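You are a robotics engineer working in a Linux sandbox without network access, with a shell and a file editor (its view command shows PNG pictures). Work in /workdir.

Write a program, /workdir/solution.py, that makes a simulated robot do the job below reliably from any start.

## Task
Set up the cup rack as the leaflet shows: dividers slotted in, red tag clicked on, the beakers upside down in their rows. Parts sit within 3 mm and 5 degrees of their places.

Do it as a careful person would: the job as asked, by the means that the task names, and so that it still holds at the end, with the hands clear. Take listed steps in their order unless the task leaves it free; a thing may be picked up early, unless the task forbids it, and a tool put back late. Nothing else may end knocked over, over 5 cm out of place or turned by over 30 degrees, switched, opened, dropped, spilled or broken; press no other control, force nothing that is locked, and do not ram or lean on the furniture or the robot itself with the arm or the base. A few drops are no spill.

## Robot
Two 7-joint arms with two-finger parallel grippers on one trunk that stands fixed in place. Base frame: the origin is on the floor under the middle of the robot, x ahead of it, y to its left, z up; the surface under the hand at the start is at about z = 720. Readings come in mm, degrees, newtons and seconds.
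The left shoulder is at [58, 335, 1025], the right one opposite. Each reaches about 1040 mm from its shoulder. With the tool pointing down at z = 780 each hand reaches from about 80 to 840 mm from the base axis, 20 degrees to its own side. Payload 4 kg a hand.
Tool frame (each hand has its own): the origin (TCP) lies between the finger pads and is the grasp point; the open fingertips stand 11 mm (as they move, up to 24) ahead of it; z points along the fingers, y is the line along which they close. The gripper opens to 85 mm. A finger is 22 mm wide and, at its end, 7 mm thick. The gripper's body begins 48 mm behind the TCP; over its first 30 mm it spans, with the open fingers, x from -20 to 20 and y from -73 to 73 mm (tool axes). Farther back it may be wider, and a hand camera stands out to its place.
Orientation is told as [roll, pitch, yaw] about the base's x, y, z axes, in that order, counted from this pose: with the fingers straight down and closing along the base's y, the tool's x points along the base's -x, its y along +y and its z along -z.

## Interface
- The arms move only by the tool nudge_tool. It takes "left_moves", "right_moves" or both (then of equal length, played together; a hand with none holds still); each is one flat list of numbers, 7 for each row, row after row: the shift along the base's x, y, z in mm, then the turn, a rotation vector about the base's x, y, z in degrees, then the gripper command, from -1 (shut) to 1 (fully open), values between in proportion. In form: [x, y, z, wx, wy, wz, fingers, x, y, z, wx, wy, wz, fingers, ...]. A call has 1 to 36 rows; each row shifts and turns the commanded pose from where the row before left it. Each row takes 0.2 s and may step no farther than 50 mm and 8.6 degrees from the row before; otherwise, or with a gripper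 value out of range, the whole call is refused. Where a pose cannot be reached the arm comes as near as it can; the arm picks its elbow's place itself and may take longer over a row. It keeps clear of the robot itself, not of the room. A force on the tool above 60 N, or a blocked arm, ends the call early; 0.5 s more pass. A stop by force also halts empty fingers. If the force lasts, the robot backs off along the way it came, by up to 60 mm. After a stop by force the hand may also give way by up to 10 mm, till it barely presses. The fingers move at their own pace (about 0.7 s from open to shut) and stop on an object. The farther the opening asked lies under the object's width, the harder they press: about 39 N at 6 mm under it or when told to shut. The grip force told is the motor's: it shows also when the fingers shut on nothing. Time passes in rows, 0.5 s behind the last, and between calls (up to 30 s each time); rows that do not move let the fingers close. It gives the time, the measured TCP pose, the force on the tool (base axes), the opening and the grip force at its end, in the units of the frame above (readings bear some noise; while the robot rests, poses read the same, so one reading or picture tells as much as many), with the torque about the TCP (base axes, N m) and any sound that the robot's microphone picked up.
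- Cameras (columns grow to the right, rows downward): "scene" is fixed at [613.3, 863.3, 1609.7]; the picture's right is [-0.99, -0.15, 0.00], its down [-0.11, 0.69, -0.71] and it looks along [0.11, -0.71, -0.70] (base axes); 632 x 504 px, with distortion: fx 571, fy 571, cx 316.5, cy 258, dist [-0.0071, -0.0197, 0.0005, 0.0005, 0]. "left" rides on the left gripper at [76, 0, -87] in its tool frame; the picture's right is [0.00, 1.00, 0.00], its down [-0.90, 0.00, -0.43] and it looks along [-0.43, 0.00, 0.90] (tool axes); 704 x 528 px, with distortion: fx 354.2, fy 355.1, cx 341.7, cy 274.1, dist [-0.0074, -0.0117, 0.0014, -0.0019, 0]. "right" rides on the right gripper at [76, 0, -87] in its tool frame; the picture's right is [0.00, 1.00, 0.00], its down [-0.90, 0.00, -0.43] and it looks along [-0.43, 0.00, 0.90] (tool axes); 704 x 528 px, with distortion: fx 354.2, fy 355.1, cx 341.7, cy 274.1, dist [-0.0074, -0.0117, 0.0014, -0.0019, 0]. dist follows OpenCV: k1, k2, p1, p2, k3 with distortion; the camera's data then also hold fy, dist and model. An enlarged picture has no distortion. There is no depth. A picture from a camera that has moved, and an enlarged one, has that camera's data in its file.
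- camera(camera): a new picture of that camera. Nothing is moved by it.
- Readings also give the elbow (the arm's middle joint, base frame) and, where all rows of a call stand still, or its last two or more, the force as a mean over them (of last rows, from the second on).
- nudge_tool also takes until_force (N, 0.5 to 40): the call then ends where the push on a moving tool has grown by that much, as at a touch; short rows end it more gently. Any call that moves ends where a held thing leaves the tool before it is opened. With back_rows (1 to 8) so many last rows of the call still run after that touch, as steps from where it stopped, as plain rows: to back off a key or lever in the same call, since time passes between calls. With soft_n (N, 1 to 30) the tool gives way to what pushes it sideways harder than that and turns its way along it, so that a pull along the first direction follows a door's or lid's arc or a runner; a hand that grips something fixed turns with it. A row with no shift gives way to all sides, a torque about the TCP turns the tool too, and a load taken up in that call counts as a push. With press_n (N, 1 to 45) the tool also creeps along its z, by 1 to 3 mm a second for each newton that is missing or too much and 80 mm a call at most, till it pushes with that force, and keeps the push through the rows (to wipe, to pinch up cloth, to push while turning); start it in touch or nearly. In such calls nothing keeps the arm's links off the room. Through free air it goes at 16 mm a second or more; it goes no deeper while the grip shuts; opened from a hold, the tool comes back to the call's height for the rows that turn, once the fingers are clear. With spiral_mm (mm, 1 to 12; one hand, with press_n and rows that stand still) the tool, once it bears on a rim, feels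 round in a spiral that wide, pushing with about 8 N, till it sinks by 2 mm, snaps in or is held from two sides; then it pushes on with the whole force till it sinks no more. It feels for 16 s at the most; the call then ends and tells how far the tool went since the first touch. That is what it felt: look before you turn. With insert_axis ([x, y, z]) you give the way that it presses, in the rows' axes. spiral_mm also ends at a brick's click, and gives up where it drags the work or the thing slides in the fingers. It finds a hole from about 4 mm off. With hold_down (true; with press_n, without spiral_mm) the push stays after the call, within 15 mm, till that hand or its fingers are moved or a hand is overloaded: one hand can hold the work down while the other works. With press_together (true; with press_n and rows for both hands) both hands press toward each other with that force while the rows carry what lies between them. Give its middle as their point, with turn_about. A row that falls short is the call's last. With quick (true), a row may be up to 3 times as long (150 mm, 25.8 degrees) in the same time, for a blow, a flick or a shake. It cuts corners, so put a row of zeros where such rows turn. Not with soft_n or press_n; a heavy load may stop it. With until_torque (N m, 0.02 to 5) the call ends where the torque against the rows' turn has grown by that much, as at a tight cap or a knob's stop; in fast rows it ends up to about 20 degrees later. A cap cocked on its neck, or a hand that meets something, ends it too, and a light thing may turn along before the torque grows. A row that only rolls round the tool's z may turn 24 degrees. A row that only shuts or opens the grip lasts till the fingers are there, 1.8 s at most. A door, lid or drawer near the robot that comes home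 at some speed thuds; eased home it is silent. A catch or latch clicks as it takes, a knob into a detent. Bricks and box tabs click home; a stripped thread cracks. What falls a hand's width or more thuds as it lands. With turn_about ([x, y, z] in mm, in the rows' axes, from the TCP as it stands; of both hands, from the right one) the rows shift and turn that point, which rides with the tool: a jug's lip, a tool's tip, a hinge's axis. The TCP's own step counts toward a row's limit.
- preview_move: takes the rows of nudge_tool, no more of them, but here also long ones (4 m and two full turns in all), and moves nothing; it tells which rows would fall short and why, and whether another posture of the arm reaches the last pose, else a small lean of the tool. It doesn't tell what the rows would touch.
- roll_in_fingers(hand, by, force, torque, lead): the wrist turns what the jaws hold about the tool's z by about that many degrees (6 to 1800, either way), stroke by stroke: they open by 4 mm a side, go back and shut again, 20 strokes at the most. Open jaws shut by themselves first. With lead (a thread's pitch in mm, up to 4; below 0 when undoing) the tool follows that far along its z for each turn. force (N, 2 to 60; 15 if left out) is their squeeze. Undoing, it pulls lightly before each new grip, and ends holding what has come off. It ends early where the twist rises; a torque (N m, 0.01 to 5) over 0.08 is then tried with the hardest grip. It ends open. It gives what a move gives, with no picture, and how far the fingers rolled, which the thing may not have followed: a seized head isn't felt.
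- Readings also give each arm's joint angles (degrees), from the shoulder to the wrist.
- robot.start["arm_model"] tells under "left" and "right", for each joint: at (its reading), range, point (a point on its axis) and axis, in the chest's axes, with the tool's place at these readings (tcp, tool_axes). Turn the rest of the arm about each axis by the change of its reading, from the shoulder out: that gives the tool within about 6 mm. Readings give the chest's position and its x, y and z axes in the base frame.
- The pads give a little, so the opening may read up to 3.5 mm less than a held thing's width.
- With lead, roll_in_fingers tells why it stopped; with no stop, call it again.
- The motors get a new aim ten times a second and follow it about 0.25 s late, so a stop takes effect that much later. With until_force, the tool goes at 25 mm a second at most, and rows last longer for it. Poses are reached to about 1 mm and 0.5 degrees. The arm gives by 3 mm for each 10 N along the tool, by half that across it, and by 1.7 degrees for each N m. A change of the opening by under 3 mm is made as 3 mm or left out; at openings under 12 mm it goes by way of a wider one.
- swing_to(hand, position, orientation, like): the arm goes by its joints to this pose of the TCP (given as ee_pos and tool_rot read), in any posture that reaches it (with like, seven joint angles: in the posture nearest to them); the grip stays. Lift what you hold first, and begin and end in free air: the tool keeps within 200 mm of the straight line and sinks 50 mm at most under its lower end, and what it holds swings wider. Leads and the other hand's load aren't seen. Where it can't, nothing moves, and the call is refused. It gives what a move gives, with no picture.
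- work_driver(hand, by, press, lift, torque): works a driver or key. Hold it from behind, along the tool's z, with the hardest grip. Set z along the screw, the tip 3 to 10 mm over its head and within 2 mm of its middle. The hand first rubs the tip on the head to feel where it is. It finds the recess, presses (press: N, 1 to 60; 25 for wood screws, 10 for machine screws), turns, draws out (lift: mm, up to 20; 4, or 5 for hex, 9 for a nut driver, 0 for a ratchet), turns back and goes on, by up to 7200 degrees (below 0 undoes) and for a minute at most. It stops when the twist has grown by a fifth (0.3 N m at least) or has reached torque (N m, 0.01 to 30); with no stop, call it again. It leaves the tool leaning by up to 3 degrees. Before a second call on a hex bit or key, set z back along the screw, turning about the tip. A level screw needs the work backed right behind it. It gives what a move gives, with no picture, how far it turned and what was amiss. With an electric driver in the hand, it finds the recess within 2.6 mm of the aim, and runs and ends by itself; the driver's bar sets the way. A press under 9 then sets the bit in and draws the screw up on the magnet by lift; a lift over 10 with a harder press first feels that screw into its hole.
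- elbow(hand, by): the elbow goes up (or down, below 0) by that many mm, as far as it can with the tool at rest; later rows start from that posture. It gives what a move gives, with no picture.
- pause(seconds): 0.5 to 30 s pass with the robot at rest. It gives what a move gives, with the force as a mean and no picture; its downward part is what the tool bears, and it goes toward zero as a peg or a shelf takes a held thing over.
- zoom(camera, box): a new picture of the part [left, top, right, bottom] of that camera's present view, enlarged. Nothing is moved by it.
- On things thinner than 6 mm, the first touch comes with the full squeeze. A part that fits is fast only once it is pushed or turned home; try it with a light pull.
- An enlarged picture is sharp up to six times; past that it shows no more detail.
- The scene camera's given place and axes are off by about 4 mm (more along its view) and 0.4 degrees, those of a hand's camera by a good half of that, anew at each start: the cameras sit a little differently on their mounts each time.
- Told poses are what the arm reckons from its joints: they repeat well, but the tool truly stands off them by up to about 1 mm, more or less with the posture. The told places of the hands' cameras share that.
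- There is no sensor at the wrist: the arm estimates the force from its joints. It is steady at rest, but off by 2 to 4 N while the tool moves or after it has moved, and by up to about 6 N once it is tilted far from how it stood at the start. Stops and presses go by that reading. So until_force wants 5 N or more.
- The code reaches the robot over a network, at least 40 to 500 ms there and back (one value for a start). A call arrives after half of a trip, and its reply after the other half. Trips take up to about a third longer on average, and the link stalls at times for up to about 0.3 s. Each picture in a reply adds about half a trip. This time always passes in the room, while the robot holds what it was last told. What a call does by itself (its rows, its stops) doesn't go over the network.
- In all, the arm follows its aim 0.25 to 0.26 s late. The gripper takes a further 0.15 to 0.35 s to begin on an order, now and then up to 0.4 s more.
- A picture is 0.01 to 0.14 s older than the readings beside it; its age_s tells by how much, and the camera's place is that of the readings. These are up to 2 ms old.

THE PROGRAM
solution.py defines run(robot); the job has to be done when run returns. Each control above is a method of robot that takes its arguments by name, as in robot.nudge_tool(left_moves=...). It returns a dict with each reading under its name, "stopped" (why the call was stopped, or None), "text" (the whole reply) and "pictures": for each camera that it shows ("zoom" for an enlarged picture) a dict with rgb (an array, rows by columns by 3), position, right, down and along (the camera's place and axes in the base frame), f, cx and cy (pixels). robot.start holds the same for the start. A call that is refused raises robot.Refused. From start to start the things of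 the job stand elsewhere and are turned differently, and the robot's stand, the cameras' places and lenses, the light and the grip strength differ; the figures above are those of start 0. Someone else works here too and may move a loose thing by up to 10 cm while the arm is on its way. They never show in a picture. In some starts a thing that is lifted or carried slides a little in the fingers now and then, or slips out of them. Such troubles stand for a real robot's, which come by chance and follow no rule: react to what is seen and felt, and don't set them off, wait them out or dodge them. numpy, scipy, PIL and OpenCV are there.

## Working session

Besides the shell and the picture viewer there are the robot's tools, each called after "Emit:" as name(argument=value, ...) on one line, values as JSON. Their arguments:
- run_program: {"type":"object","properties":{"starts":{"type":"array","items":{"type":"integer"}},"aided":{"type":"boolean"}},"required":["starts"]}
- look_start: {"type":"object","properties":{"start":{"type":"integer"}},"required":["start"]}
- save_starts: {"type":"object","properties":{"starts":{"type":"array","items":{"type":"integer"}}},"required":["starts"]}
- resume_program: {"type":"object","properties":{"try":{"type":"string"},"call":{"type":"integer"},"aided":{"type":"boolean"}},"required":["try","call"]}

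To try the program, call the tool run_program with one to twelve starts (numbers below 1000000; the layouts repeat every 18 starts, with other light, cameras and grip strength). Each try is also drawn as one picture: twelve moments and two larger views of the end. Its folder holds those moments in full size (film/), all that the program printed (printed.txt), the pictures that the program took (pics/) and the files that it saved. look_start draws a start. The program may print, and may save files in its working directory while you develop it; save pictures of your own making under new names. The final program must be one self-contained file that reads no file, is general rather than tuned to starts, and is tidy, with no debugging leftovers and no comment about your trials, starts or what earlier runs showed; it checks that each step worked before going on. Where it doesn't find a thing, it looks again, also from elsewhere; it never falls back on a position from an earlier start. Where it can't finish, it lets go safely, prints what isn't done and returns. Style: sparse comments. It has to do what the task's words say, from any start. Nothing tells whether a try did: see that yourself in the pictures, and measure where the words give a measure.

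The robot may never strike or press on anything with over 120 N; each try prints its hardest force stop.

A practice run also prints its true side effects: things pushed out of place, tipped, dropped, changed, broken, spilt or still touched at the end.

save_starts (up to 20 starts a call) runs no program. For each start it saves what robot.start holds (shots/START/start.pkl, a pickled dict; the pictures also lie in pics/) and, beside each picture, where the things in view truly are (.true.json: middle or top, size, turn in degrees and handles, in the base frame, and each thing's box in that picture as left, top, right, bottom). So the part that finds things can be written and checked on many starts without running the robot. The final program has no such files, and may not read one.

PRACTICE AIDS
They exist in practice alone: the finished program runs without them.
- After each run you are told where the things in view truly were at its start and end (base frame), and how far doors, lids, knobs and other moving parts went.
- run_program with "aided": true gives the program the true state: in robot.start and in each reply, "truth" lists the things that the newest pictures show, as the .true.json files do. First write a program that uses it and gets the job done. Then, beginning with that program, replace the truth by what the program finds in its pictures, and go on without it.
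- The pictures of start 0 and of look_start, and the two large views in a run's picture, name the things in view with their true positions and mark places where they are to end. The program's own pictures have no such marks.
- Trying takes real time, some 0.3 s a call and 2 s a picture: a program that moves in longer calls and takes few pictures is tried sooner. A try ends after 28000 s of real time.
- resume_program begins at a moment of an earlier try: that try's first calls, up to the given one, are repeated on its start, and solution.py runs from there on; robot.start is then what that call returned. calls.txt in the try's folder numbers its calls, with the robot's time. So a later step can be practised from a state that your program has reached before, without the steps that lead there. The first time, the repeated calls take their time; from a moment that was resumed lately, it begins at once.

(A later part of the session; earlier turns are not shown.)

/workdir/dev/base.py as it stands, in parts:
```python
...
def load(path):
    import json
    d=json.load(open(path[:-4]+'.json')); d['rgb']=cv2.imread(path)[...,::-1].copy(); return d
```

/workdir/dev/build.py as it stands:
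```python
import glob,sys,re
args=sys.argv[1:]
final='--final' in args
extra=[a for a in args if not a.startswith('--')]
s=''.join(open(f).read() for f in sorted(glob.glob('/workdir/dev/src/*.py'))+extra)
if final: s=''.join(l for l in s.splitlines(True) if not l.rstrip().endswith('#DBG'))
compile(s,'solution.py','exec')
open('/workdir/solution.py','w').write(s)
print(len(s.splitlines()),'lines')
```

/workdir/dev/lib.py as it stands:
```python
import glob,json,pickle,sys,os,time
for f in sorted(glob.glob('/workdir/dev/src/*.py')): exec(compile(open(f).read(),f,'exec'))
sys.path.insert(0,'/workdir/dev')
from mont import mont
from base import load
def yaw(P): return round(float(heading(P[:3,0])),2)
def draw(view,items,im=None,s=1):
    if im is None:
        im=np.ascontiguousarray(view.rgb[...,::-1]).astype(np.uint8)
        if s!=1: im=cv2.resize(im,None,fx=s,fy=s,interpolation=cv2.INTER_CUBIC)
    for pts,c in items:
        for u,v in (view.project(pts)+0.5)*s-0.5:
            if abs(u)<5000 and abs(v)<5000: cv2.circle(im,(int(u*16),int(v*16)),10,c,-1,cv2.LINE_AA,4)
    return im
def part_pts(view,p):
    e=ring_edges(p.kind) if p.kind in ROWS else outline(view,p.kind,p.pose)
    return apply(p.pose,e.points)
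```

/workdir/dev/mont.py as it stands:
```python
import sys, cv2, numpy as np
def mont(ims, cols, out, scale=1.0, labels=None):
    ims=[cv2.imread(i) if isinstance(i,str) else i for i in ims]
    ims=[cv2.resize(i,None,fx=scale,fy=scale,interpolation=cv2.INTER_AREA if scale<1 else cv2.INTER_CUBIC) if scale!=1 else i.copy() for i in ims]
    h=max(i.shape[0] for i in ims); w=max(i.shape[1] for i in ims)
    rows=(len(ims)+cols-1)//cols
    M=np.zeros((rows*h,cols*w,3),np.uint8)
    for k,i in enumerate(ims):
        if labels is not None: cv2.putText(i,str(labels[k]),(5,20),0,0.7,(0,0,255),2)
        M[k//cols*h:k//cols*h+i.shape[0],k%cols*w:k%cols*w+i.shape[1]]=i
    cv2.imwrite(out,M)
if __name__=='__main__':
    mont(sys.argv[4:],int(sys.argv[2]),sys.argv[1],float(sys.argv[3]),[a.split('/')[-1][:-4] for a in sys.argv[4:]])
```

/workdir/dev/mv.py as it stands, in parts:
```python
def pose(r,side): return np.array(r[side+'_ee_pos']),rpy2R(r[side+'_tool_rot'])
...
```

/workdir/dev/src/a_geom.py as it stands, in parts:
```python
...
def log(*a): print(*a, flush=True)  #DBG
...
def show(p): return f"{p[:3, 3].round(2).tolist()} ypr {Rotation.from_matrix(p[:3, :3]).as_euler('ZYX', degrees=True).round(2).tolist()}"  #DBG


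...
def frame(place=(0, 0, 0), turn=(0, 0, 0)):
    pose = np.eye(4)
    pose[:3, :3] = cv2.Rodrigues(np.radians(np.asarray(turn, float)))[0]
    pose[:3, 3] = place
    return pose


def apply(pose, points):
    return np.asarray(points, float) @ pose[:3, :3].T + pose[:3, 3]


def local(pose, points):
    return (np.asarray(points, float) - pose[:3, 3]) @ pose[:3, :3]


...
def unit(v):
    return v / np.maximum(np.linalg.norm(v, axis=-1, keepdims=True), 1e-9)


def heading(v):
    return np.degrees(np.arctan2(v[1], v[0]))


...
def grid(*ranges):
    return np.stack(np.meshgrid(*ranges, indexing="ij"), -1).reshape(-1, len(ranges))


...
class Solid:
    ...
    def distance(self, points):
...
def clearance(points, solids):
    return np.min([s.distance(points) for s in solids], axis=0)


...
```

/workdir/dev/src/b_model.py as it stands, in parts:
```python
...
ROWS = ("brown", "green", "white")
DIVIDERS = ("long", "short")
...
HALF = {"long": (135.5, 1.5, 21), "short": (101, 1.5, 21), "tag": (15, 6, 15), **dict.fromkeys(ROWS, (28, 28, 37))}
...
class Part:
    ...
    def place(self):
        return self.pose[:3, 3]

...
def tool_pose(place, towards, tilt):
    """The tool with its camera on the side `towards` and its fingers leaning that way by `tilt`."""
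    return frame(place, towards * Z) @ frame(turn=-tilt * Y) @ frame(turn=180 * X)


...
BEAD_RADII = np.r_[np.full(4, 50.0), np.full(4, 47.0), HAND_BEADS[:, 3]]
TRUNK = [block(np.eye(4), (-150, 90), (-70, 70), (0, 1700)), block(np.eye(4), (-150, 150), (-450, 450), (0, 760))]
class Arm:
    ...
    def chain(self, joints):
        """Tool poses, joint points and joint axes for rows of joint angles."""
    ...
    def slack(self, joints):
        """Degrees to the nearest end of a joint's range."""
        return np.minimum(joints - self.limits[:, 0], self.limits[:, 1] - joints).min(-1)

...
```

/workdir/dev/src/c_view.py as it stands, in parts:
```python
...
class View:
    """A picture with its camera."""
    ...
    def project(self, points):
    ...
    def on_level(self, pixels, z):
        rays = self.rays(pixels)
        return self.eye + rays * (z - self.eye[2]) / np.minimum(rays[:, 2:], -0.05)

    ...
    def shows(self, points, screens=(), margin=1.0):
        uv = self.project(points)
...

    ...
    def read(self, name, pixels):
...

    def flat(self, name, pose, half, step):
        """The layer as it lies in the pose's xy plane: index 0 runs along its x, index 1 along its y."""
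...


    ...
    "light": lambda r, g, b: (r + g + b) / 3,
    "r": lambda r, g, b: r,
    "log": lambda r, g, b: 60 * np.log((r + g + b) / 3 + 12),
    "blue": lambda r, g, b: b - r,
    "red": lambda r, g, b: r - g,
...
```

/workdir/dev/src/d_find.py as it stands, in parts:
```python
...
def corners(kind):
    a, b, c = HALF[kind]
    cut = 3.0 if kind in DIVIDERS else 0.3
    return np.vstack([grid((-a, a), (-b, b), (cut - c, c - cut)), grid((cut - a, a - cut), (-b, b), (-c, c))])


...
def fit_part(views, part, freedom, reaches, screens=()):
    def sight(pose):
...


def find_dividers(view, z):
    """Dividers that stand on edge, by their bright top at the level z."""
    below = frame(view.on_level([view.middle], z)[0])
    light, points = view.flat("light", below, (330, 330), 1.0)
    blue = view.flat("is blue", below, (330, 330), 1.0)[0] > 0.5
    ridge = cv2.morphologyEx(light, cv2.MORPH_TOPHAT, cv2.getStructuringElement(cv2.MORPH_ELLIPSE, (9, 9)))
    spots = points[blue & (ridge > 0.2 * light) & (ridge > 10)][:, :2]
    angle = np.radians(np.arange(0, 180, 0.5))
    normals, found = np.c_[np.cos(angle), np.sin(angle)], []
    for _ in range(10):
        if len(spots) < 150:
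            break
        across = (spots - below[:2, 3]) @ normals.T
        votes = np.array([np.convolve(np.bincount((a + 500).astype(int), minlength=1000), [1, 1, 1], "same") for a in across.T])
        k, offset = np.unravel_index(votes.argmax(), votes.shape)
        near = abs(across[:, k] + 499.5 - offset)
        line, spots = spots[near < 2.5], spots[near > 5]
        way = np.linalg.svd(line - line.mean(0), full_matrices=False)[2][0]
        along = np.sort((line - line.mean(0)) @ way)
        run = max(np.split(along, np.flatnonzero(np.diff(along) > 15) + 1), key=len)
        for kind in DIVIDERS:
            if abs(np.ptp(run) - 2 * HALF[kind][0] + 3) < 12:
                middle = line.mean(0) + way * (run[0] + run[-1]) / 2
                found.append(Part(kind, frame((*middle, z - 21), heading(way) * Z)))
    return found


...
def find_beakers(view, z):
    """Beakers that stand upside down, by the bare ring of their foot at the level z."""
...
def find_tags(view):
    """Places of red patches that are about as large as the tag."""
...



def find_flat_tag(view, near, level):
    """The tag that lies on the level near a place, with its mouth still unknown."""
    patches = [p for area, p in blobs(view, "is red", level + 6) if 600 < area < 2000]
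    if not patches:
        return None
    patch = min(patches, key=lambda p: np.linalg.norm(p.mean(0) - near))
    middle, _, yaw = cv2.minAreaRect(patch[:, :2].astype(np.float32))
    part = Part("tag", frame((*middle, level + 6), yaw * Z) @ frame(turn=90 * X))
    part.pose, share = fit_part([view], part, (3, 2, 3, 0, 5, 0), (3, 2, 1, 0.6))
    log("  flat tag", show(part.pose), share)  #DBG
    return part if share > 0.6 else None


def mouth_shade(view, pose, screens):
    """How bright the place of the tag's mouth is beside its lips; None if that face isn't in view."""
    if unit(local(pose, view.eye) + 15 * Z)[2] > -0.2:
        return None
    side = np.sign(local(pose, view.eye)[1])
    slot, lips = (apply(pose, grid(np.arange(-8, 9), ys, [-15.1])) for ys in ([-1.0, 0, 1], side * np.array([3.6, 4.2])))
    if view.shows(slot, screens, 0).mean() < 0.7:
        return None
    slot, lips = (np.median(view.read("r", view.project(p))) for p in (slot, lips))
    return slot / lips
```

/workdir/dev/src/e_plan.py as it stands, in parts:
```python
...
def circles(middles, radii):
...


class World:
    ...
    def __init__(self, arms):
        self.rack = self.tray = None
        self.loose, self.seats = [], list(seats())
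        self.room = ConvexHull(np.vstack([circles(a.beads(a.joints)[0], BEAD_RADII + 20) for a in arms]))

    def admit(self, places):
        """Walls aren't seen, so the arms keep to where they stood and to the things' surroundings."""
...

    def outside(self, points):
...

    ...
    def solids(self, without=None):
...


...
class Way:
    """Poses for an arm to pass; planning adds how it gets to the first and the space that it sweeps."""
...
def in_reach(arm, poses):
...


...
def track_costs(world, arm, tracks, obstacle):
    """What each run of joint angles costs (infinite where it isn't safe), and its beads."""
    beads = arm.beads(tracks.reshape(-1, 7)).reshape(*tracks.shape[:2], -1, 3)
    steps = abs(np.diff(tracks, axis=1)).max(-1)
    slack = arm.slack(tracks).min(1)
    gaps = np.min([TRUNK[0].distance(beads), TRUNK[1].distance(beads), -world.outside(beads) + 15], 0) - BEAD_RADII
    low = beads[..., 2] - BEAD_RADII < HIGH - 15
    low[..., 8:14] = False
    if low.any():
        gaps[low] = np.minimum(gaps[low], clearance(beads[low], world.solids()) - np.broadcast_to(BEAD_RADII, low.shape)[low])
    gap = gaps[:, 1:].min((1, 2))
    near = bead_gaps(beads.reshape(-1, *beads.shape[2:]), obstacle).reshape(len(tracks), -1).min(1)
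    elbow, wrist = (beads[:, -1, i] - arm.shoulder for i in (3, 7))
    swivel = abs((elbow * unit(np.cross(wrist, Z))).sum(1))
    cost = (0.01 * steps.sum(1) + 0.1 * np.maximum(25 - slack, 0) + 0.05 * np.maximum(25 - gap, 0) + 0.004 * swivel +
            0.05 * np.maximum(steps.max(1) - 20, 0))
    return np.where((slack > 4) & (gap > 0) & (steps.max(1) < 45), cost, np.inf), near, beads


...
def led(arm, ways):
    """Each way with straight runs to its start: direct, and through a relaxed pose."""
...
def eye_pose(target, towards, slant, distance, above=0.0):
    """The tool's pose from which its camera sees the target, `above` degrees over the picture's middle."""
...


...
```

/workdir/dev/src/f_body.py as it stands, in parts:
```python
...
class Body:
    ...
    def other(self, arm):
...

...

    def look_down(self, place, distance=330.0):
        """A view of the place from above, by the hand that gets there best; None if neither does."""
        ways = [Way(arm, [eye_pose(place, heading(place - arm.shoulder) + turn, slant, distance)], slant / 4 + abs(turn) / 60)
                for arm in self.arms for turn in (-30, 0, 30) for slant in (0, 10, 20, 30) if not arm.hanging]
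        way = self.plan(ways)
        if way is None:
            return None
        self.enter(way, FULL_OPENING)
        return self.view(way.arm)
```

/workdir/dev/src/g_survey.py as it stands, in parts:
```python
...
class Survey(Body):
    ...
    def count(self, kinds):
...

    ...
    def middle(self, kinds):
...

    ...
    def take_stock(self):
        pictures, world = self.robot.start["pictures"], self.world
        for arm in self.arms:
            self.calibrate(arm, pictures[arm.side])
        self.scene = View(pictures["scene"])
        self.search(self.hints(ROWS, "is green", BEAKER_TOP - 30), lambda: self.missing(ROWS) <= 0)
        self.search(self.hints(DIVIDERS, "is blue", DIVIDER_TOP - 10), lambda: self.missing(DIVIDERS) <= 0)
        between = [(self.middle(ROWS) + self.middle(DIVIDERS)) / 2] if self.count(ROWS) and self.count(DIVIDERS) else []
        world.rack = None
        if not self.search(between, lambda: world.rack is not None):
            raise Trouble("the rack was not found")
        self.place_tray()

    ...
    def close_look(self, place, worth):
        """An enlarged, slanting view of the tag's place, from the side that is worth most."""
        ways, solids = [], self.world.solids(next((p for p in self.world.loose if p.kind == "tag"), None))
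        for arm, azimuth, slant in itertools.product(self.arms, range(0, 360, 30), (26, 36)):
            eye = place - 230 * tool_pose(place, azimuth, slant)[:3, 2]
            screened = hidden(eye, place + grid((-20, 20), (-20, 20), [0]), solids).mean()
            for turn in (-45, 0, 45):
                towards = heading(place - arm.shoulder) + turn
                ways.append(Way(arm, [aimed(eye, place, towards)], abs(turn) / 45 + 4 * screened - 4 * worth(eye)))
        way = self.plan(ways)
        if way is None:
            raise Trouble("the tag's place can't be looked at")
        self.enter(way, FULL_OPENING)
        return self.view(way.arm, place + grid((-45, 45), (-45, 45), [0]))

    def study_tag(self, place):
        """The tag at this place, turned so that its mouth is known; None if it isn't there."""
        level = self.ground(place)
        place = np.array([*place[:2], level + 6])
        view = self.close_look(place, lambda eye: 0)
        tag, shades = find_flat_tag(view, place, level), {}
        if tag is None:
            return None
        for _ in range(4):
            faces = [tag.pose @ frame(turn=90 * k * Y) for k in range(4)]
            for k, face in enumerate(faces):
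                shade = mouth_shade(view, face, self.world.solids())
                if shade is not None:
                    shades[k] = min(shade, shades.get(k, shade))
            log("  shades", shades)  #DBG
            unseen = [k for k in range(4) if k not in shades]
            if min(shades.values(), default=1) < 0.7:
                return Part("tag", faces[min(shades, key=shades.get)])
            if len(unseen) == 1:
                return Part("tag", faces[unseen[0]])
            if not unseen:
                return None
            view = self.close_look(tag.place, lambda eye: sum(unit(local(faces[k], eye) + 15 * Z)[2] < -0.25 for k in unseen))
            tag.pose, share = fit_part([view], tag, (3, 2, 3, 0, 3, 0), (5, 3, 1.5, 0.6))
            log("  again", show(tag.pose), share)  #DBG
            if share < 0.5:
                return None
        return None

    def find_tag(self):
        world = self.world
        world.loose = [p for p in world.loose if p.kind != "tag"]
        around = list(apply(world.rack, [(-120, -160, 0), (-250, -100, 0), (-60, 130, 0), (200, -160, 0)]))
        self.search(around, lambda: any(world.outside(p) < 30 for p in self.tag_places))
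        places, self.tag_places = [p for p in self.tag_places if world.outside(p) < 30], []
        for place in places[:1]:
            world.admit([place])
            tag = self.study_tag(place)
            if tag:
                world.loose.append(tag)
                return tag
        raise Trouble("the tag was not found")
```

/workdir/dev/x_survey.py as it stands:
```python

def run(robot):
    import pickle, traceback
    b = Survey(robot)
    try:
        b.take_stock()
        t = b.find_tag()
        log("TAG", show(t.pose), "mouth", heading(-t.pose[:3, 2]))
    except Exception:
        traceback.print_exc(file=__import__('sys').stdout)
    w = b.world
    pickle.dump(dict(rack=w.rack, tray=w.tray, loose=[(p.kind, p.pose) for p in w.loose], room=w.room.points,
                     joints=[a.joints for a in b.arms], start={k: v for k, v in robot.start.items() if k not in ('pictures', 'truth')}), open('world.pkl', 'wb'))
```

```bash
cd /workdir; ls runs/009_start0/pics runs/009_start13/pics | grep png | tr '\n' ' '; head -20 runs/009_start0/printed.txt; python3 dev/mont.py dev/a.png 2 1 runs/009_start0/pics/*zoom.png runs/009_start13/pics/*zoom.png
```

```text
000_left.png 000_right.png 000_scene.png 003_right.png 005_right.png 009_scene.png 011_left.png 014_left.png 018_scene.png 020_left.png 022_left.png 026_scene.png 028_left.png 030_left.png 033_zoom.png 035_zoom.png 000_left.png 000_right.png 000_scene.png 003_left.png 005_left.png 012_scene.png 014_left.png 017_left.png 019_zoom.png 022_zoom.png   camera error left [-0.7 -1.  -3.8] [-0.7 -1.  -3.8]
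  camera error right [-0.4  0.7  2.9] [-0.4  0.7  2.9]
  6.1 move right 25 rows to [ 732.6 -205.   980. ] off [-0.2 -0.6  1. ] 0.19 w 85.3 F [-1.8 -0.8  1.6] q [10. 32. -0. 85. -0. 27.  1.]   
noted [726.95, 32.96, 719.26] ypr [-90.15, -0.17, -0.2] [('brown', 688, -185, 764), ('brown', 689, -259, 764), ('brown', 836, -331, 762), ('green', 761, -184, 764), ('green', 762, -258, 765), ('green', 833, -183, 764), ('green', 835, -257, 764), ('white', 615, -187, 763)] []
  8.4 move right 2 rows to [ 721.5 -235.1  988.8] off [-0.7 -1.1  1.2] 0.29 w 85.3 F [0.1 1.  1.9] q [ 8. 34.  0. 75. -1. 46.  1.]   
noted [726.95, 32.96, 719.26] ypr [-90.15, -0.17, -0.2] [('brown', 688, -186, 765), ('brown', 690, -259, 764), ('brown', 691, -333, 764), ('brown', 837, -331, 763), ('green', 761, -184, 764), ('green', 762, -258, 764), ('green', 834, -183, 764), ('green', 835, -257, 764), ('white', 614, -187, 761), ('white', 616, -261, 762), ('white', 617, -335, 762), ('white', 764, -333, 762)] []
  14.1 move left 21 rows to [492.4 451.4 920. ] off [ 0.6  0.3 -0.1] 0.26 w 85.3 F [-0.4  1.8  1.4] q [-30.  22. -18. 107.  10.  43.  -8.]   
  16.8 move right 6 rows to [ 508.3 -335.1  920. ] off [ 0.9 -1.1  0.8] 0.22 w 85.3 F [2.  0.7 2.3] q [  0.  20.   2. 107.  -2.  42.   3.]   
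  19.6 move left 6 rows to [712.9 332.1 976.8] off [0.1 1.  0.8] 0.26 w 85.3 F [-0.7  0.7 -0.4] q [-12.  35. -19.  79.  16.  43. -11.]   
noted [726.95, 32.96, 719.26] ypr [-90.15, -0.17, -0.2] [('long', 720, 368, 747), ('long', 721, 406, 747)] []
  22.0 move left 2 rows to [689.6 384.4 976.8] off [ 0.6 -0.3  0.3] 0.02 w 85.3 F [-0.7  0.7  0. ] q [-17.  32. -20.  84.  17.  41. -12.]   
noted [726.95, 32.96, 719.26] ypr [-90.15, -0.17, -0.2] [('long', 720, 406, 747), ('long', 717, 369, 747), ('short', 747, 286, 747), ('short', 749, 326, 747)] []
  25.6 move left 10 rows to [ 447.4  109.9 1020. ] off [ 0.2 -0.5  0.8] 0.30 w 85.3 F [0.5 0.7 1. ] q [  3.  17. -35.  96.  12.  61. -10.]   
  27.3 move right 1 rows to [ 508.3 -335.1  920. ] off [-0.3 -1.1  0.9] 0.22 w 85.3 F [2.  1.8 2.2] q [  0.  20.   2. 108.  -2.  42.   3.]   
  29.9 move left 8 rows to [708.9 332.1 976.8] off [ 0.8 -0.4 -0.2] 0.25 w 85.3 F [ 0.4  1.  -0.8] q [-12.  34. -20.  80.  17.  43. -12.]   
noted [726.95, 32.96, 719.26] ypr [-90.15, -0.17, -0.2] [('long', 719, 368, 747), ('long', 722, 406, 747), ('short', 751, 326, 747), ('short', 748, 286, 747)] []
  31.5 move left 1 rows to [703.9 346.1 976.8] off [ 1.  -0.5  0.2] 0.22 w 85.3 F [ 1.   1.1 -0.9] q [-13.  34. -20.  81.  17.  43. -12.]   
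noted [726.95, 32.96, 719.26] ypr [-90.15, -0.17, -0.2] [('long', 718, 368, 747), ('long', 721, 406, 747), ('short', 751, 326, 747), ('short', 748, 286, 747)] []
  35.1 move left 8 rows to [ 447.4  109.9 1020. ] off [1.1 0.7 0.4] 0.23 w 85.3 F [ 0.6 -0.3 -0.8] q [  2.  17. -35.  96.  12.  61. -11.]   
  36.1 move right 1 rows to [ 508.3 -335.1  920. ] off [-0.3 -1.   0.9] 0.22 w 85.3 F [0.1 0.1 2.9] q [  0.  20.   2. 108.  -2.  42.   3.]   
```

View /workdir/dev/a.png

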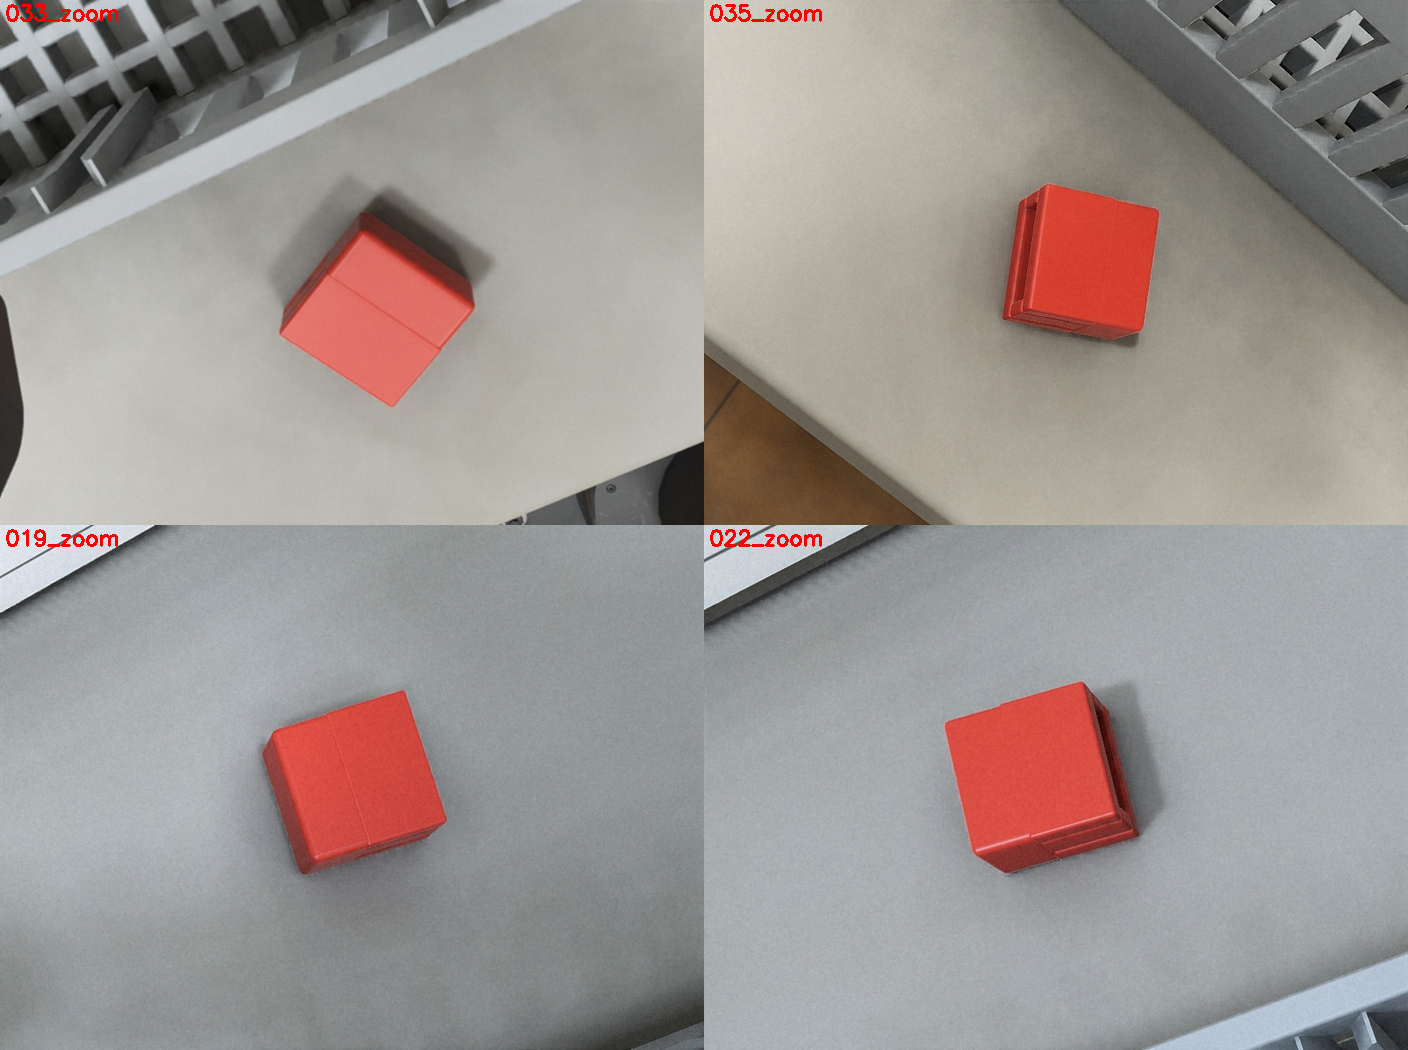

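```bash
cd /workdir; cat > /tmp/t.py <<'E'
exec(open('/workdir/dev/lib.py').read())
np.set_printoptions(precision=2)
for f,err in (('009_start0/pics/033_zoom',0),('009_start0/pics/035_zoom',0),('009_start13/pics/019_zoom',0),('009_start13/pics/022_zoom',0)):
    v=View(load('runs/'+f+'.png'))
    p=find_tags(v)[0]
    t=find_flat_tag(v,p,720)
    for k in range(4):
        face=t.pose@frame(turn=90*k*Y)
        out=[]
        for layer in ('r','light','brown ring'):
            pts=apply(face,grid(np.arange(-11,11.1,0.25),[6],np.arange(-1,7.01,0.1)))
            prof=v.read(layer,v.project(pts)).reshape(-1,81).mean(0)
            hp=abs(ndimage.gaussian_filter1d(prof,1.5)-ndimage.gaussian_filter1d(prof,6))
            out.append((round(float(hp[28:53].max()),2), round(float(-1+0.1*(28+hp[28:53].argmax())),1)))
        print(k,out)
ims=[]
for f in ('009_start0/pics/011_left','009_start0/pics/020_left','009_start0/pics/003_right','009_start7/pics/003_right'):
    f=glob.glob('runs/'+f[:-9]+'*')[0] if not os.path.exists('runs/'+f+'.png') else 'runs/'+f+'.png'
    v=View(load(f[:-5]+'.png' if f.endswith('json') else f))
    ps=find_dividers(v,768)+find_beakers(v,800)
    ims.append(draw(v,[(part_pts(v,p),(0,0,255)) for p in ps]))
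mont(ims,2,'dev/a.png')
E
python3 /tmp/t.py; ls runs/009_start7/pics
```

```text
  flat tag [563.44, 78.69, 718.11] ypr [27.11, 0.0, 90.0] 0.9925373134328358
0 [(3.86, 2.6), (6.05, 2.6), (6.95, 2.6)]
1 [(0.21, 4.2), (0.19, 4.2), (0.19, 4.2)]
2 [(0.15, 3.2), (0.1, 3.3), (0.11, 3.3)]
3 [(0.07, 3.0), (0.05, 2.4), (0.1, 2.4)]
  flat tag [567.15, 75.12, 723.61] ypr [26.92, 0.0, 90.0] 0.9776119402985075
0 [(1.21, 2.7), (1.29, 3.2), (1.43, 3.2)]
1 [(0.24, 2.5), (0.23, 2.5), (0.32, 3.3)]
2 [(0.18, 3.6), (0.19, 3.6), (0.22, 4.2)]
3 [(0.1, 2.4), (0.16, 2.6), (0.22, 2.5)]
  flat tag [871.14, 49.51, 719.66] ypr [87.57, 0.0, 90.0] 1.0
0 [(0.26, 3.0), (0.22, 3.0), (0.3, 3.0)]
1 [(1.89, 2.4), (2.82, 2.4), (3.03, 2.4)]
2 [(0.25, 4.1), (0.25, 4.2), (0.33, 4.2)]
3 [(0.22, 1.8), (0.13, 1.8), (0.11, 3.2)]
  flat tag [872.11, 52.88, 720.3] ypr [87.5, 0.0, 90.0] 0.9552238805970149
0 [(0.28, 2.4), (0.27, 2.5), (0.36, 1.8)]
1 [(0.61, 3.0), (0.35, 3.0), (0.28, 3.0)]
2 [(0.19, 3.5), (0.19, 3.5), (0.21, 3.5)]
3 [(0.43, 4.1), (0.37, 4.1), (0.4, 4.1)]
000_left.json
000_left.png
000_right.json
000_right.png
000_scene.json
000_scene.png
002_right.json
002_right.png
005_right.json
005_right.png
```

View /workdir/dev/a.png

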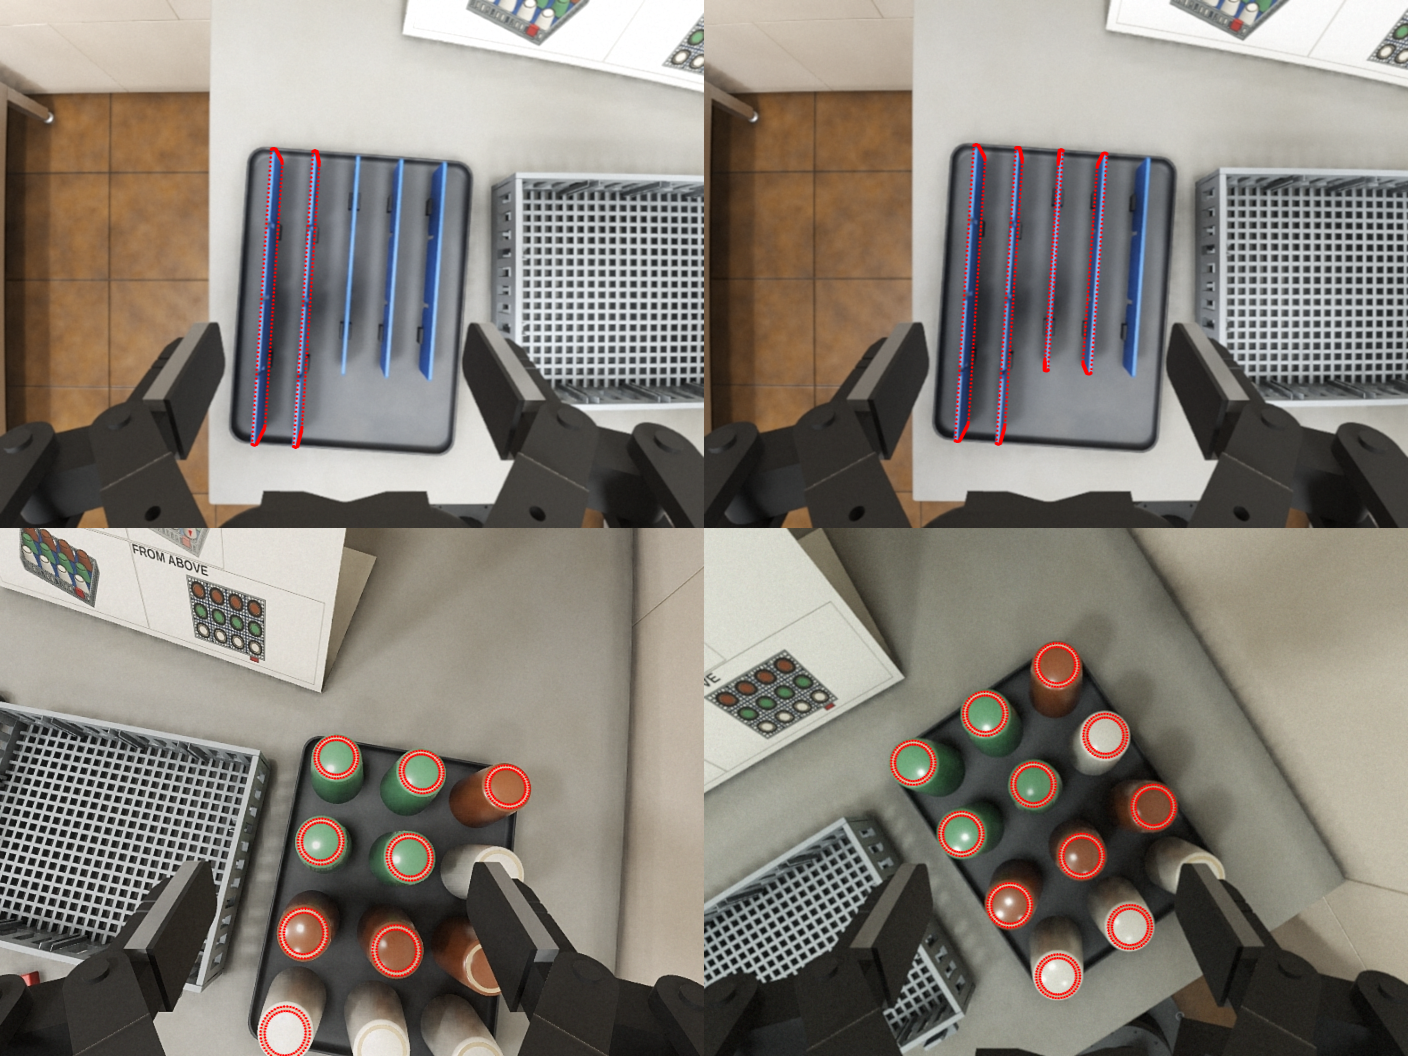

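```bash
cd /workdir; python3 - <<'E'
p='/workdir/dev/src/c_view.py'; s=open(p).read()
s=s.replace('''    "r": lambda r, g, b: r,\n''','''    "r": lambda r, g, b: r,\n    "b": lambda r, g, b: b,\n''')
open(p,'w').write(s)
p='/workdir/dev/src/d_find.py'; s=open(p).read()
s=s.replace('light, points = view.flat("light", below, (330, 330), 1.0)','light, points = view.flat("b", below, (330, 330), 1.0)')
s=s.replace("(ridge > 0.2 * light) & (ridge > 10)","(ridge > 0.12 * light) & (ridge > 10)")
s=s.replace('''    a, b, c = HALF[kind]
    cut = 3.0 if kind in DIVIDERS else 0.3
    return np.vstack([grid((-a, a), (-b, b), (cut - c, c - cut)), grid((cut - a, a - cut), (-b, b), (-c, c))])
''','''    half = np.array(HALF[kind], float)
    signs = grid((-1, 1), (-1, 1), (-1, 1))
    if kind in DIVIDERS:
        return np.vstack([signs * (half - 3 * axis) for axis in (X, Z)])
    rounding = np.where(signs[:, 2:] > 0, 0.9, 0.4)
    return np.vstack([signs * (half - rounding * (1 - axis)) for axis in (X, Y, Z)])
''')
s=s.replace("(3, 2, 3, 0, 5, 0), (3, 2, 1, 0.6))","(3, 0.05, 3, 0, 5, 0), (3, 2, 1, 0.6))")
i=s.index("def mouth_shade")
s=s[:i]+'''def mouth_signs(view, faces, screens):
    """How much speaks for each of the tag's four turns: the seam on its top and the dark of its mouth."""
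    seams, shades = [], []
    for pose in faces:
        eye = local(pose, view.eye)
        top = apply(pose, grid(np.arange(-11, 11.1, 0.25), [6 * np.sign(eye[1])], np.arange(-1, 7.05, 0.1)))
        profile = view.read("light", view.project(top)).reshape(-1, 81).mean(0)
        seams.append(abs(ndimage.gaussian_filter1d(profile, 1.5) - ndimage.gaussian_filter1d(profile, 6))[28:53].max())
        slot, lips = (apply(pose, grid(np.arange(-8, 9), np.sign(eye[1]) * np.array(ys), [-15.1])) for ys in ([0.5, 1.5], [3.6, 4.2]))
        visible = unit(eye + 15 * Z)[2] < -0.2 and view.shows(slot, screens, 0).mean() > 0.7
        slot, lips = (np.median(view.read("r", view.project(p))) for p in (slot, lips))
        shades.append(max(0.0, 0.8 - slot / lips) * visible)
    log("  seams", np.round(seams, 2).tolist(), "shades", np.round(shades, 2).tolist())  #DBG
    return np.log(np.array(seams) + 0.1) + 6 * np.array(shades)
'''
open(p,'w').write(s)
p='/workdir/dev/src/g_survey.py'; s=open(p).read()
i=s.index("        tag, shades = find_flat_tag"); j=s.index("    def find_tag(self)")
s=s[:i]+'''        tag = find_flat_tag(view, place, level)
        if tag is None:
            return None
        eyes, signs = [], np.zeros(4)
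        while True:
            faces = [tag.pose @ frame(turn=90 * k * Y) for k in range(4)]
            signs += mouth_signs(view, faces, self.world.solids())
            eyes.append(view.eye)
            if np.diff(np.sort(signs))[-1] > 1.3 or len(eyes) == 4:
                return Part("tag", faces[signs.argmax()])
            view = self.close_look(tag.place, lambda eye: np.linalg.norm(eye - eyes, axis=1).min() / 150)
            tag.pose, share = fit_part([view], tag, (3, 0.05, 3, 0, 3, 0), (5, 3, 1.5, 0.6))
            log("  again", show(tag.pose), share)  #DBG
            if share < 0.5:
                return None

'''+s[j:]
s=s.replace("place + grid((-45, 45), (-45, 45), [0]))","place + grid((-27, 27), (-27, 27), [0]))")
open(p,'w').write(s)
p='/workdir/dev/src/f_body.py'; s=open(p).read()
s=s.replace("def look_down(self, place, distance=330.0)","def look_down(self, place, distance=370.0)")
s=s.replace('''[eye_pose(place, heading(place - arm.shoulder) + turn, slant, distance)], slant / 4 + abs(turn) / 60)
''','''[eye_pose(place, heading(place - arm.shoulder) + turn, slant, distance, 11)],
                    slant / 4 + abs(turn) / 60 + np.linalg.norm(place - arm.shoulder) / 40)
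''')
open(p,'w').write(s)
E
cat >> dev/lib.py <<'E'
def offline(path, joints=None):
    d=pickle.load(open(path,'rb'))
    class R:
        start=d['start']
        class Refused(Exception): pass
    b=(globals().get('Job') or Survey)(R)
    w=b.world
    w.rack,w.tray=d['rack'],d['tray']; w.loose=[Part(k,p) for k,p in d['loose']]; w.room=ConvexHull(d['room'])
    for a,q in zip(b.arms,joints or d['joints']): setq(a,q)
    return b
def setq(a,q):
    a.joints=np.array(q,float); a.pose=a.aim=a.chain(a.joints[None])[0][0]
def why(b,ways):
    for arm in b.arms:
        own=[w for w in ways if w.arm is arm and in_reach(arm,w.poses)]
        if not own: continue
        tried,tr,reached=led(arm,own)
        o=b.other(arm)
        c,near,beads=track_costs(b.world,arm,tr,o.beads(o.joints))
        for k,w in enumerate(tried):
            print(arm.side,w.poses[0][:3,3].round(),k%2,'reach',reached[k],'cost %.1f'%c[k],'near %.0f'%near[k],'slack %.0f'%arm.slack(tr[k]).min(),'room %.0f'%(-b.world.outside(beads[k])+15-BEAD_RADII).min(),'trunk %.0f'%(TRUNK[0].distance(beads[k])-BEAD_RADII).min(),'step %.0f'%abs(np.diff(tr[k],axis=0)).max(),tr[k,-1].round())
E
cat > /tmp/t.py <<'E'
exec(open('/workdir/dev/lib.py').read())
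for f in sorted(glob.glob('runs/009_start0/pics/0*left.png')+glob.glob('runs/009_start13/pics/014_left.png')):
    print(f,[(p.kind,*p.place.round()) for p in find_dividers(View(load(f)),768)].__len__())
b=offline('runs/009_start7/world.pkl')
arm=b.arms[0]
ways=[Way(arm, [tool_pose(arm.shoulder * [1, 1, 0] + apply(frame(turn=angle * Z), (radius, 0, z)), angle, 10)], radius / 200) for angle in range(-60, 1, 30) for radius in (360, 450) for z in (920,)]
why(b,ways)
b=offline('runs/009_start13/world.pkl',[[42,21,17,108,-10,42,10],[30,30,49,88,-23,73,-157]])
arm=b.arms[1]
ways=[Way(arm, [tool_pose(arm.shoulder * [1, 1, 0] + apply(frame(turn=angle * Z), (radius, 0, z)), angle, 10)], radius / 200) for angle in range(-30, 31, 30) for radius in (360, 450) for z in (920,)]
why(b,ways)
E
python3 /tmp/t.py
```

```text
runs/009_start0/pics/000_left.png 0
runs/009_start0/pics/011_left.png 4
runs/009_start0/pics/014_left.png 4
runs/009_start0/pics/020_left.png 5
runs/009_start0/pics/022_left.png 5
runs/009_start0/pics/028_left.png 1
runs/009_start0/pics/030_left.png 0
runs/009_start13/pics/014_left.png 5
left [244.  22. 920.] 0 reach True cost inf near 292 slack 22 room -52 trunk 56 step 10 [ 81.  10.  26. 123.  -9.  38.  10.]
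left [244.  22. 920.] 1 reach True cost inf near 294 slack 22 room -52 trunk 55 step 10 [ 83.  10.  28. 123.  -9.  38.  11.]
left [289. -56. 920.] 0 reach True cost inf near 253 slack 23 room -40 trunk 27 step 8 [ 81.  22.  29. 108. -16.  44.  17.]
left [289. -56. 920.] 1 reach True cost inf near 253 slack 23 room -40 trunk 28 step 9 [ 80.  22.  28. 108. -16.  43.  16.]
left [376. 154. 920.] 0 reach True cost inf near 367 slack 22 room -50 trunk 114 step 8 [ 61.  12.  38. 123. -13.  38.  16.]
left [376. 154. 920.] 1 reach True cost inf near 367 slack 22 room -50 trunk 86 step 9 [ 63.  12.  40. 123. -14.  38.  16.]
left [454. 109. 920.] 0 reach True cost inf near 367 slack 23 room -63 trunk 88 step 7 [ 57.  23.  38. 108. -22.  45.  22.]
left [454. 109. 920.] 1 reach True cost inf near 367 slack 23 room -63 trunk 73 step 8 [ 57.  23.  37. 108. -22.  45.  22.]
left [424. 334. 920.] 0 reach True cost inf near 367 slack 22 room -217 trunk 131 step 10 [ 40.  13.  49. 123. -18.  39.  20.]
left [424. 334. 920.] 1 reach True cost inf near 367 slack 22 room -217 trunk 113 step 9 [ 41.  13.  50. 123. -18.  39.  21.]
left [514. 334. 920.] 0 reach True cost inf near 367 slack 23 room -274 trunk 131 step 9 [ 33.  26.  47. 108. -28.  47.  27.]
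left [514. 334. 920.] 1 reach True cost inf near 367 slack 23 room -274 trunk 105 step 8 [ 32.  25.  46. 108. -27.  47.  26.]
right [ 375. -515.  920.] 0 reach True cost inf near 308 slack 18 room -121 trunk 168 step 12 [-12.  11.  22. 122.  -8.  38.   9.]
right [ 375. -515.  920.] 1 reach True cost inf near 308 slack 18 room -121 trunk 168 step 12 [-13.  11.  21. 122.  -7.  38.   8.]
right [ 453. -560.  920.] 0 reach True cost inf near 308 slack 18 room -140 trunk 168 step 11 [-21.  21.  13. 107.  -8.  43.   8.]
right [ 453. -560.  920.] 1 reach True cost inf near 308 slack 18 room -140 trunk 168 step 12 [-18.  21.  17. 107. -10.  43.  10.]
right [ 423. -335.  920.] 0 reach True cost inf near 301 slack 18 room -19 trunk 168 step 11 [  8.  11.  11. 122.  -4.  37.   5.]
right [ 423. -335.  920.] 1 reach True cost inf near 301 slack 18 room -19 trunk 167 step 12 [  7.  11.   9. 122.  -3.  37.   5.]
right [ 513. -335.  920.] 0 reach True cost inf near 307 slack 18 room -5 trunk 168 step 10 [  2.  21.   4. 107.  -2.  42.   3.]
right [ 513. -335.  920.] 1 reach True cost inf near 306 slack 18 room -9 trunk 168 step 11 [  4.  21.   6. 107.  -4.  42.   4.]
right [ 375. -155.  920.] 0 reach True cost inf near 139 slack -124 room -27 trunk -65 step 8 [  91.   40.   97.  124.  -53.   63. -299.]
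right [ 375. -155.  920.] 1 reach True cost inf near 139 slack -127 room -26 trunk -73 step 9 [  91.   42.   99.  124.  -54.   65. -298.]
right [ 453. -110.  920.] 0 reach True cost inf near 79 slack -131 room -7 trunk -20 step 9 [  80.   46.   87.  109.  -56.   69. -306.]
right [ 453. -110.  920.] 1 reach True cost inf near 79 slack -130 room -6 trunk -22 step 9 [  80.   47.   88.  109.  -57.   69. -305.]
```

```bash
cd /workdir; python3 - <<'E'
p='/workdir/dev/src/e_plan.py'; s=open(p).read()
s=s.replace('''        self.room = ConvexHull(np.vstack([circles(a.beads(a.joints)[0], BEAD_RADII + 20) for a in arms]))
''','''        self.room = ConvexHull(np.vstack([circles(a.beads(a.joints)[0], BEAD_RADII + 15) for a in arms]))
        self.admit([a.shoulder for a in arms])
''')
s=s.replace('''    gaps = np.min([TRUNK[0].distance(beads), TRUNK[1].distance(beads), -world.outside(beads) + 15], 0) - BEAD_RADII
''','''    gaps = clearance(beads, TRUNK) - BEAD_RADII
    stray = (world.outside(beads) + BEAD_RADII).max((1, 2))
''')
s=s.replace('''            0.05 * np.maximum(steps.max(1) - 20, 0))
    return np.where((slack > 4) & (gap > 0) & (steps.max(1) < 45), cost, np.inf), near, beads''','''            0.05 * np.maximum(steps.max(1) - 20, 0) + 0.3 * np.maximum(stray - 10, 0))
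    return np.where((slack > 4) & (gap > 0) & (steps.max(1) < 45) & (stray < 60), cost, np.inf), near, beads''')
open(p,'w').write(s)
E
cat > /tmp/t.py <<'E'
exec(open('/workdir/dev/lib.py').read())
view=View(load('runs/009_start0/pics/011_left.png')); z=768
below = frame(view.on_level([view.middle], z)[0])
light, points = view.flat("b", below, (330, 330), 1.0)
blue = view.flat("is blue", below, (330, 330), 1.0)[0] > 0.5
ridge = cv2.morphologyEx(light, cv2.MORPH_TOPHAT, cv2.getStructuringElement(cv2.MORPH_ELLIPSE, (9, 9)))
im=np.dstack([blue*255,((ridge > 0.12 * light) & (ridge > 10))*255,0*light]).astype(np.uint8)[150:520,200:460]
mont([im,cv2.cvtColor(light.astype(np.uint8)[150:520,200:460],cv2.COLOR_GRAY2BGR)],2,'dev/a.png',2)
print(view.rgb[260,350:356])
E
python3 /tmp/t.py
```

```text
[[145. 187. 239.]
 [148. 192. 241.]
 [128. 163. 205.]
 [ 96. 119. 149.]
 [ 85.  96. 114.]
 [ 88.  94. 104.]]
```

View /workdir/dev/a.png

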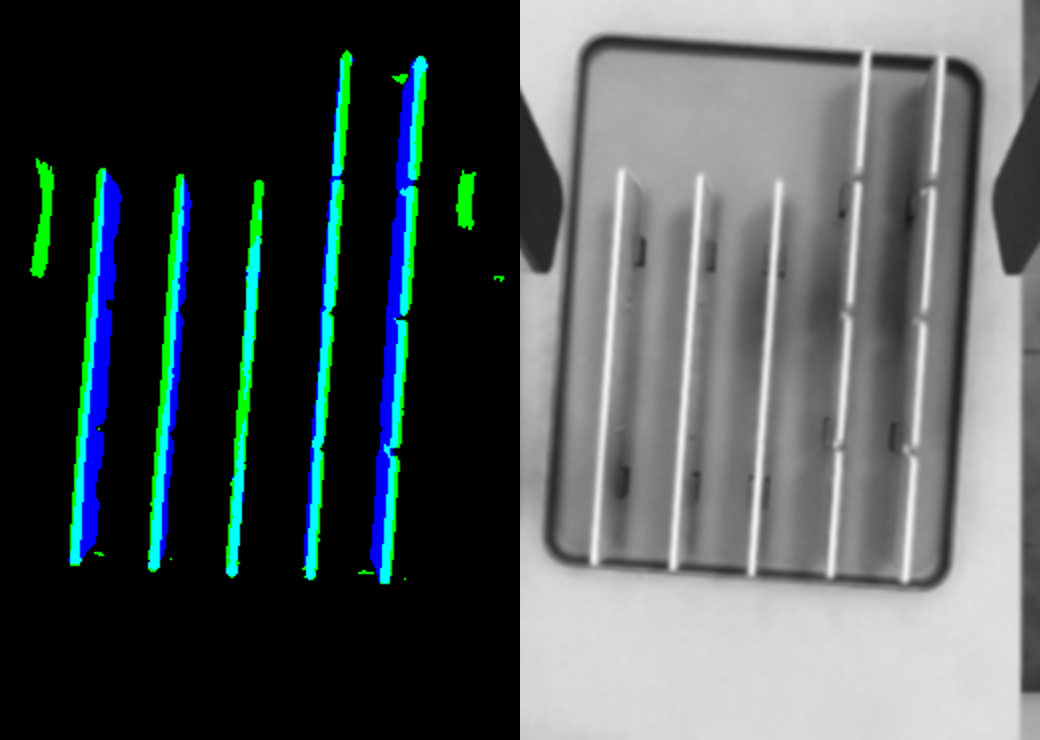

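```bash
cd /workdir; python3 - <<'E'
p='/workdir/dev/src/d_find.py'; s=open(p).read()
s=s.replace('''    blue = view.flat("is blue", below, (330, 330), 1.0)[0] > 0.5
''','''    blue = cv2.morphologyEx(view.flat("blue", below, (330, 330), 1.0)[0], cv2.MORPH_TOPHAT, np.ones((41, 41))) > 22
''')
open(p,'w').write(s)
p='/workdir/dev/src/g_survey.py'; s=open(p).read()
s=s.replace('''        self.scene = View(pictures["scene"])
''','''        self.scene = View(pictures["scene"])
''')
s=s.replace('''        between = [(self.middle(ROWS) + self.middle(DIVIDERS)) / 2] if self.count(ROWS) and self.count(DIVIDERS) else []
''','''        between = [(self.middle(ROWS) + self.middle(DIVIDERS)) / 2] if self.count(ROWS) and self.count(DIVIDERS) else []
''')
open(p,'w').write(s)
E
cat > /tmp/t.py <<'E'
exec(open('/workdir/dev/lib.py').read())
for f in sorted(glob.glob('runs/009_start0/pics/0*left.png')+glob.glob('runs/009_start13/pics/014_left.png')):
    print(f,[(p.kind,*p.place.round().tolist()) for p in find_dividers(View(load(f)),768)])
E
python3 /tmp/t.py; python3 dev/build.py dev/x_survey.py
```

```text
runs/009_start0/pics/000_left.png []
runs/009_start0/pics/011_left.png [('long', 721.0, 366.0, 747.0), ('long', 723.0, 404.0, 747.0), ('short', 750.0, 286.0, 747.0), ('short', 747.0, 246.0, 747.0), ('short', 753.0, 325.0, 747.0)]
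runs/009_start0/pics/014_left.png [('long', 719.0, 368.0, 747.0), ('long', 722.0, 405.0, 747.0), ('short', 751.0, 326.0, 747.0), ('short', 748.0, 287.0, 747.0)]
runs/009_start0/pics/020_left.png [('long', 721.0, 366.0, 747.0), ('long', 724.0, 404.0, 747.0), ('short', 747.0, 246.0, 747.0), ('short', 750.0, 286.0, 747.0), ('short', 752.0, 325.0, 747.0)]
runs/009_start0/pics/022_left.png [('long', 720.0, 367.0, 747.0), ('long', 722.0, 404.0, 747.0), ('short', 746.0, 247.0, 747.0), ('short', 749.0, 286.0, 747.0), ('short', 752.0, 325.0, 747.0)]
runs/009_start0/pics/028_left.png [('short', 746.0, 240.0, 747.0)]
runs/009_start0/pics/030_left.png []
runs/009_start13/pics/014_left.png [('long', 725.0, 332.0, 747.0), ('long', 723.0, 370.0, 747.0), ('short', 761.0, 294.0, 747.0), ('short', 763.0, 255.0, 747.0), ('short', 765.0, 215.0, 747.0)]
1164 lines
```

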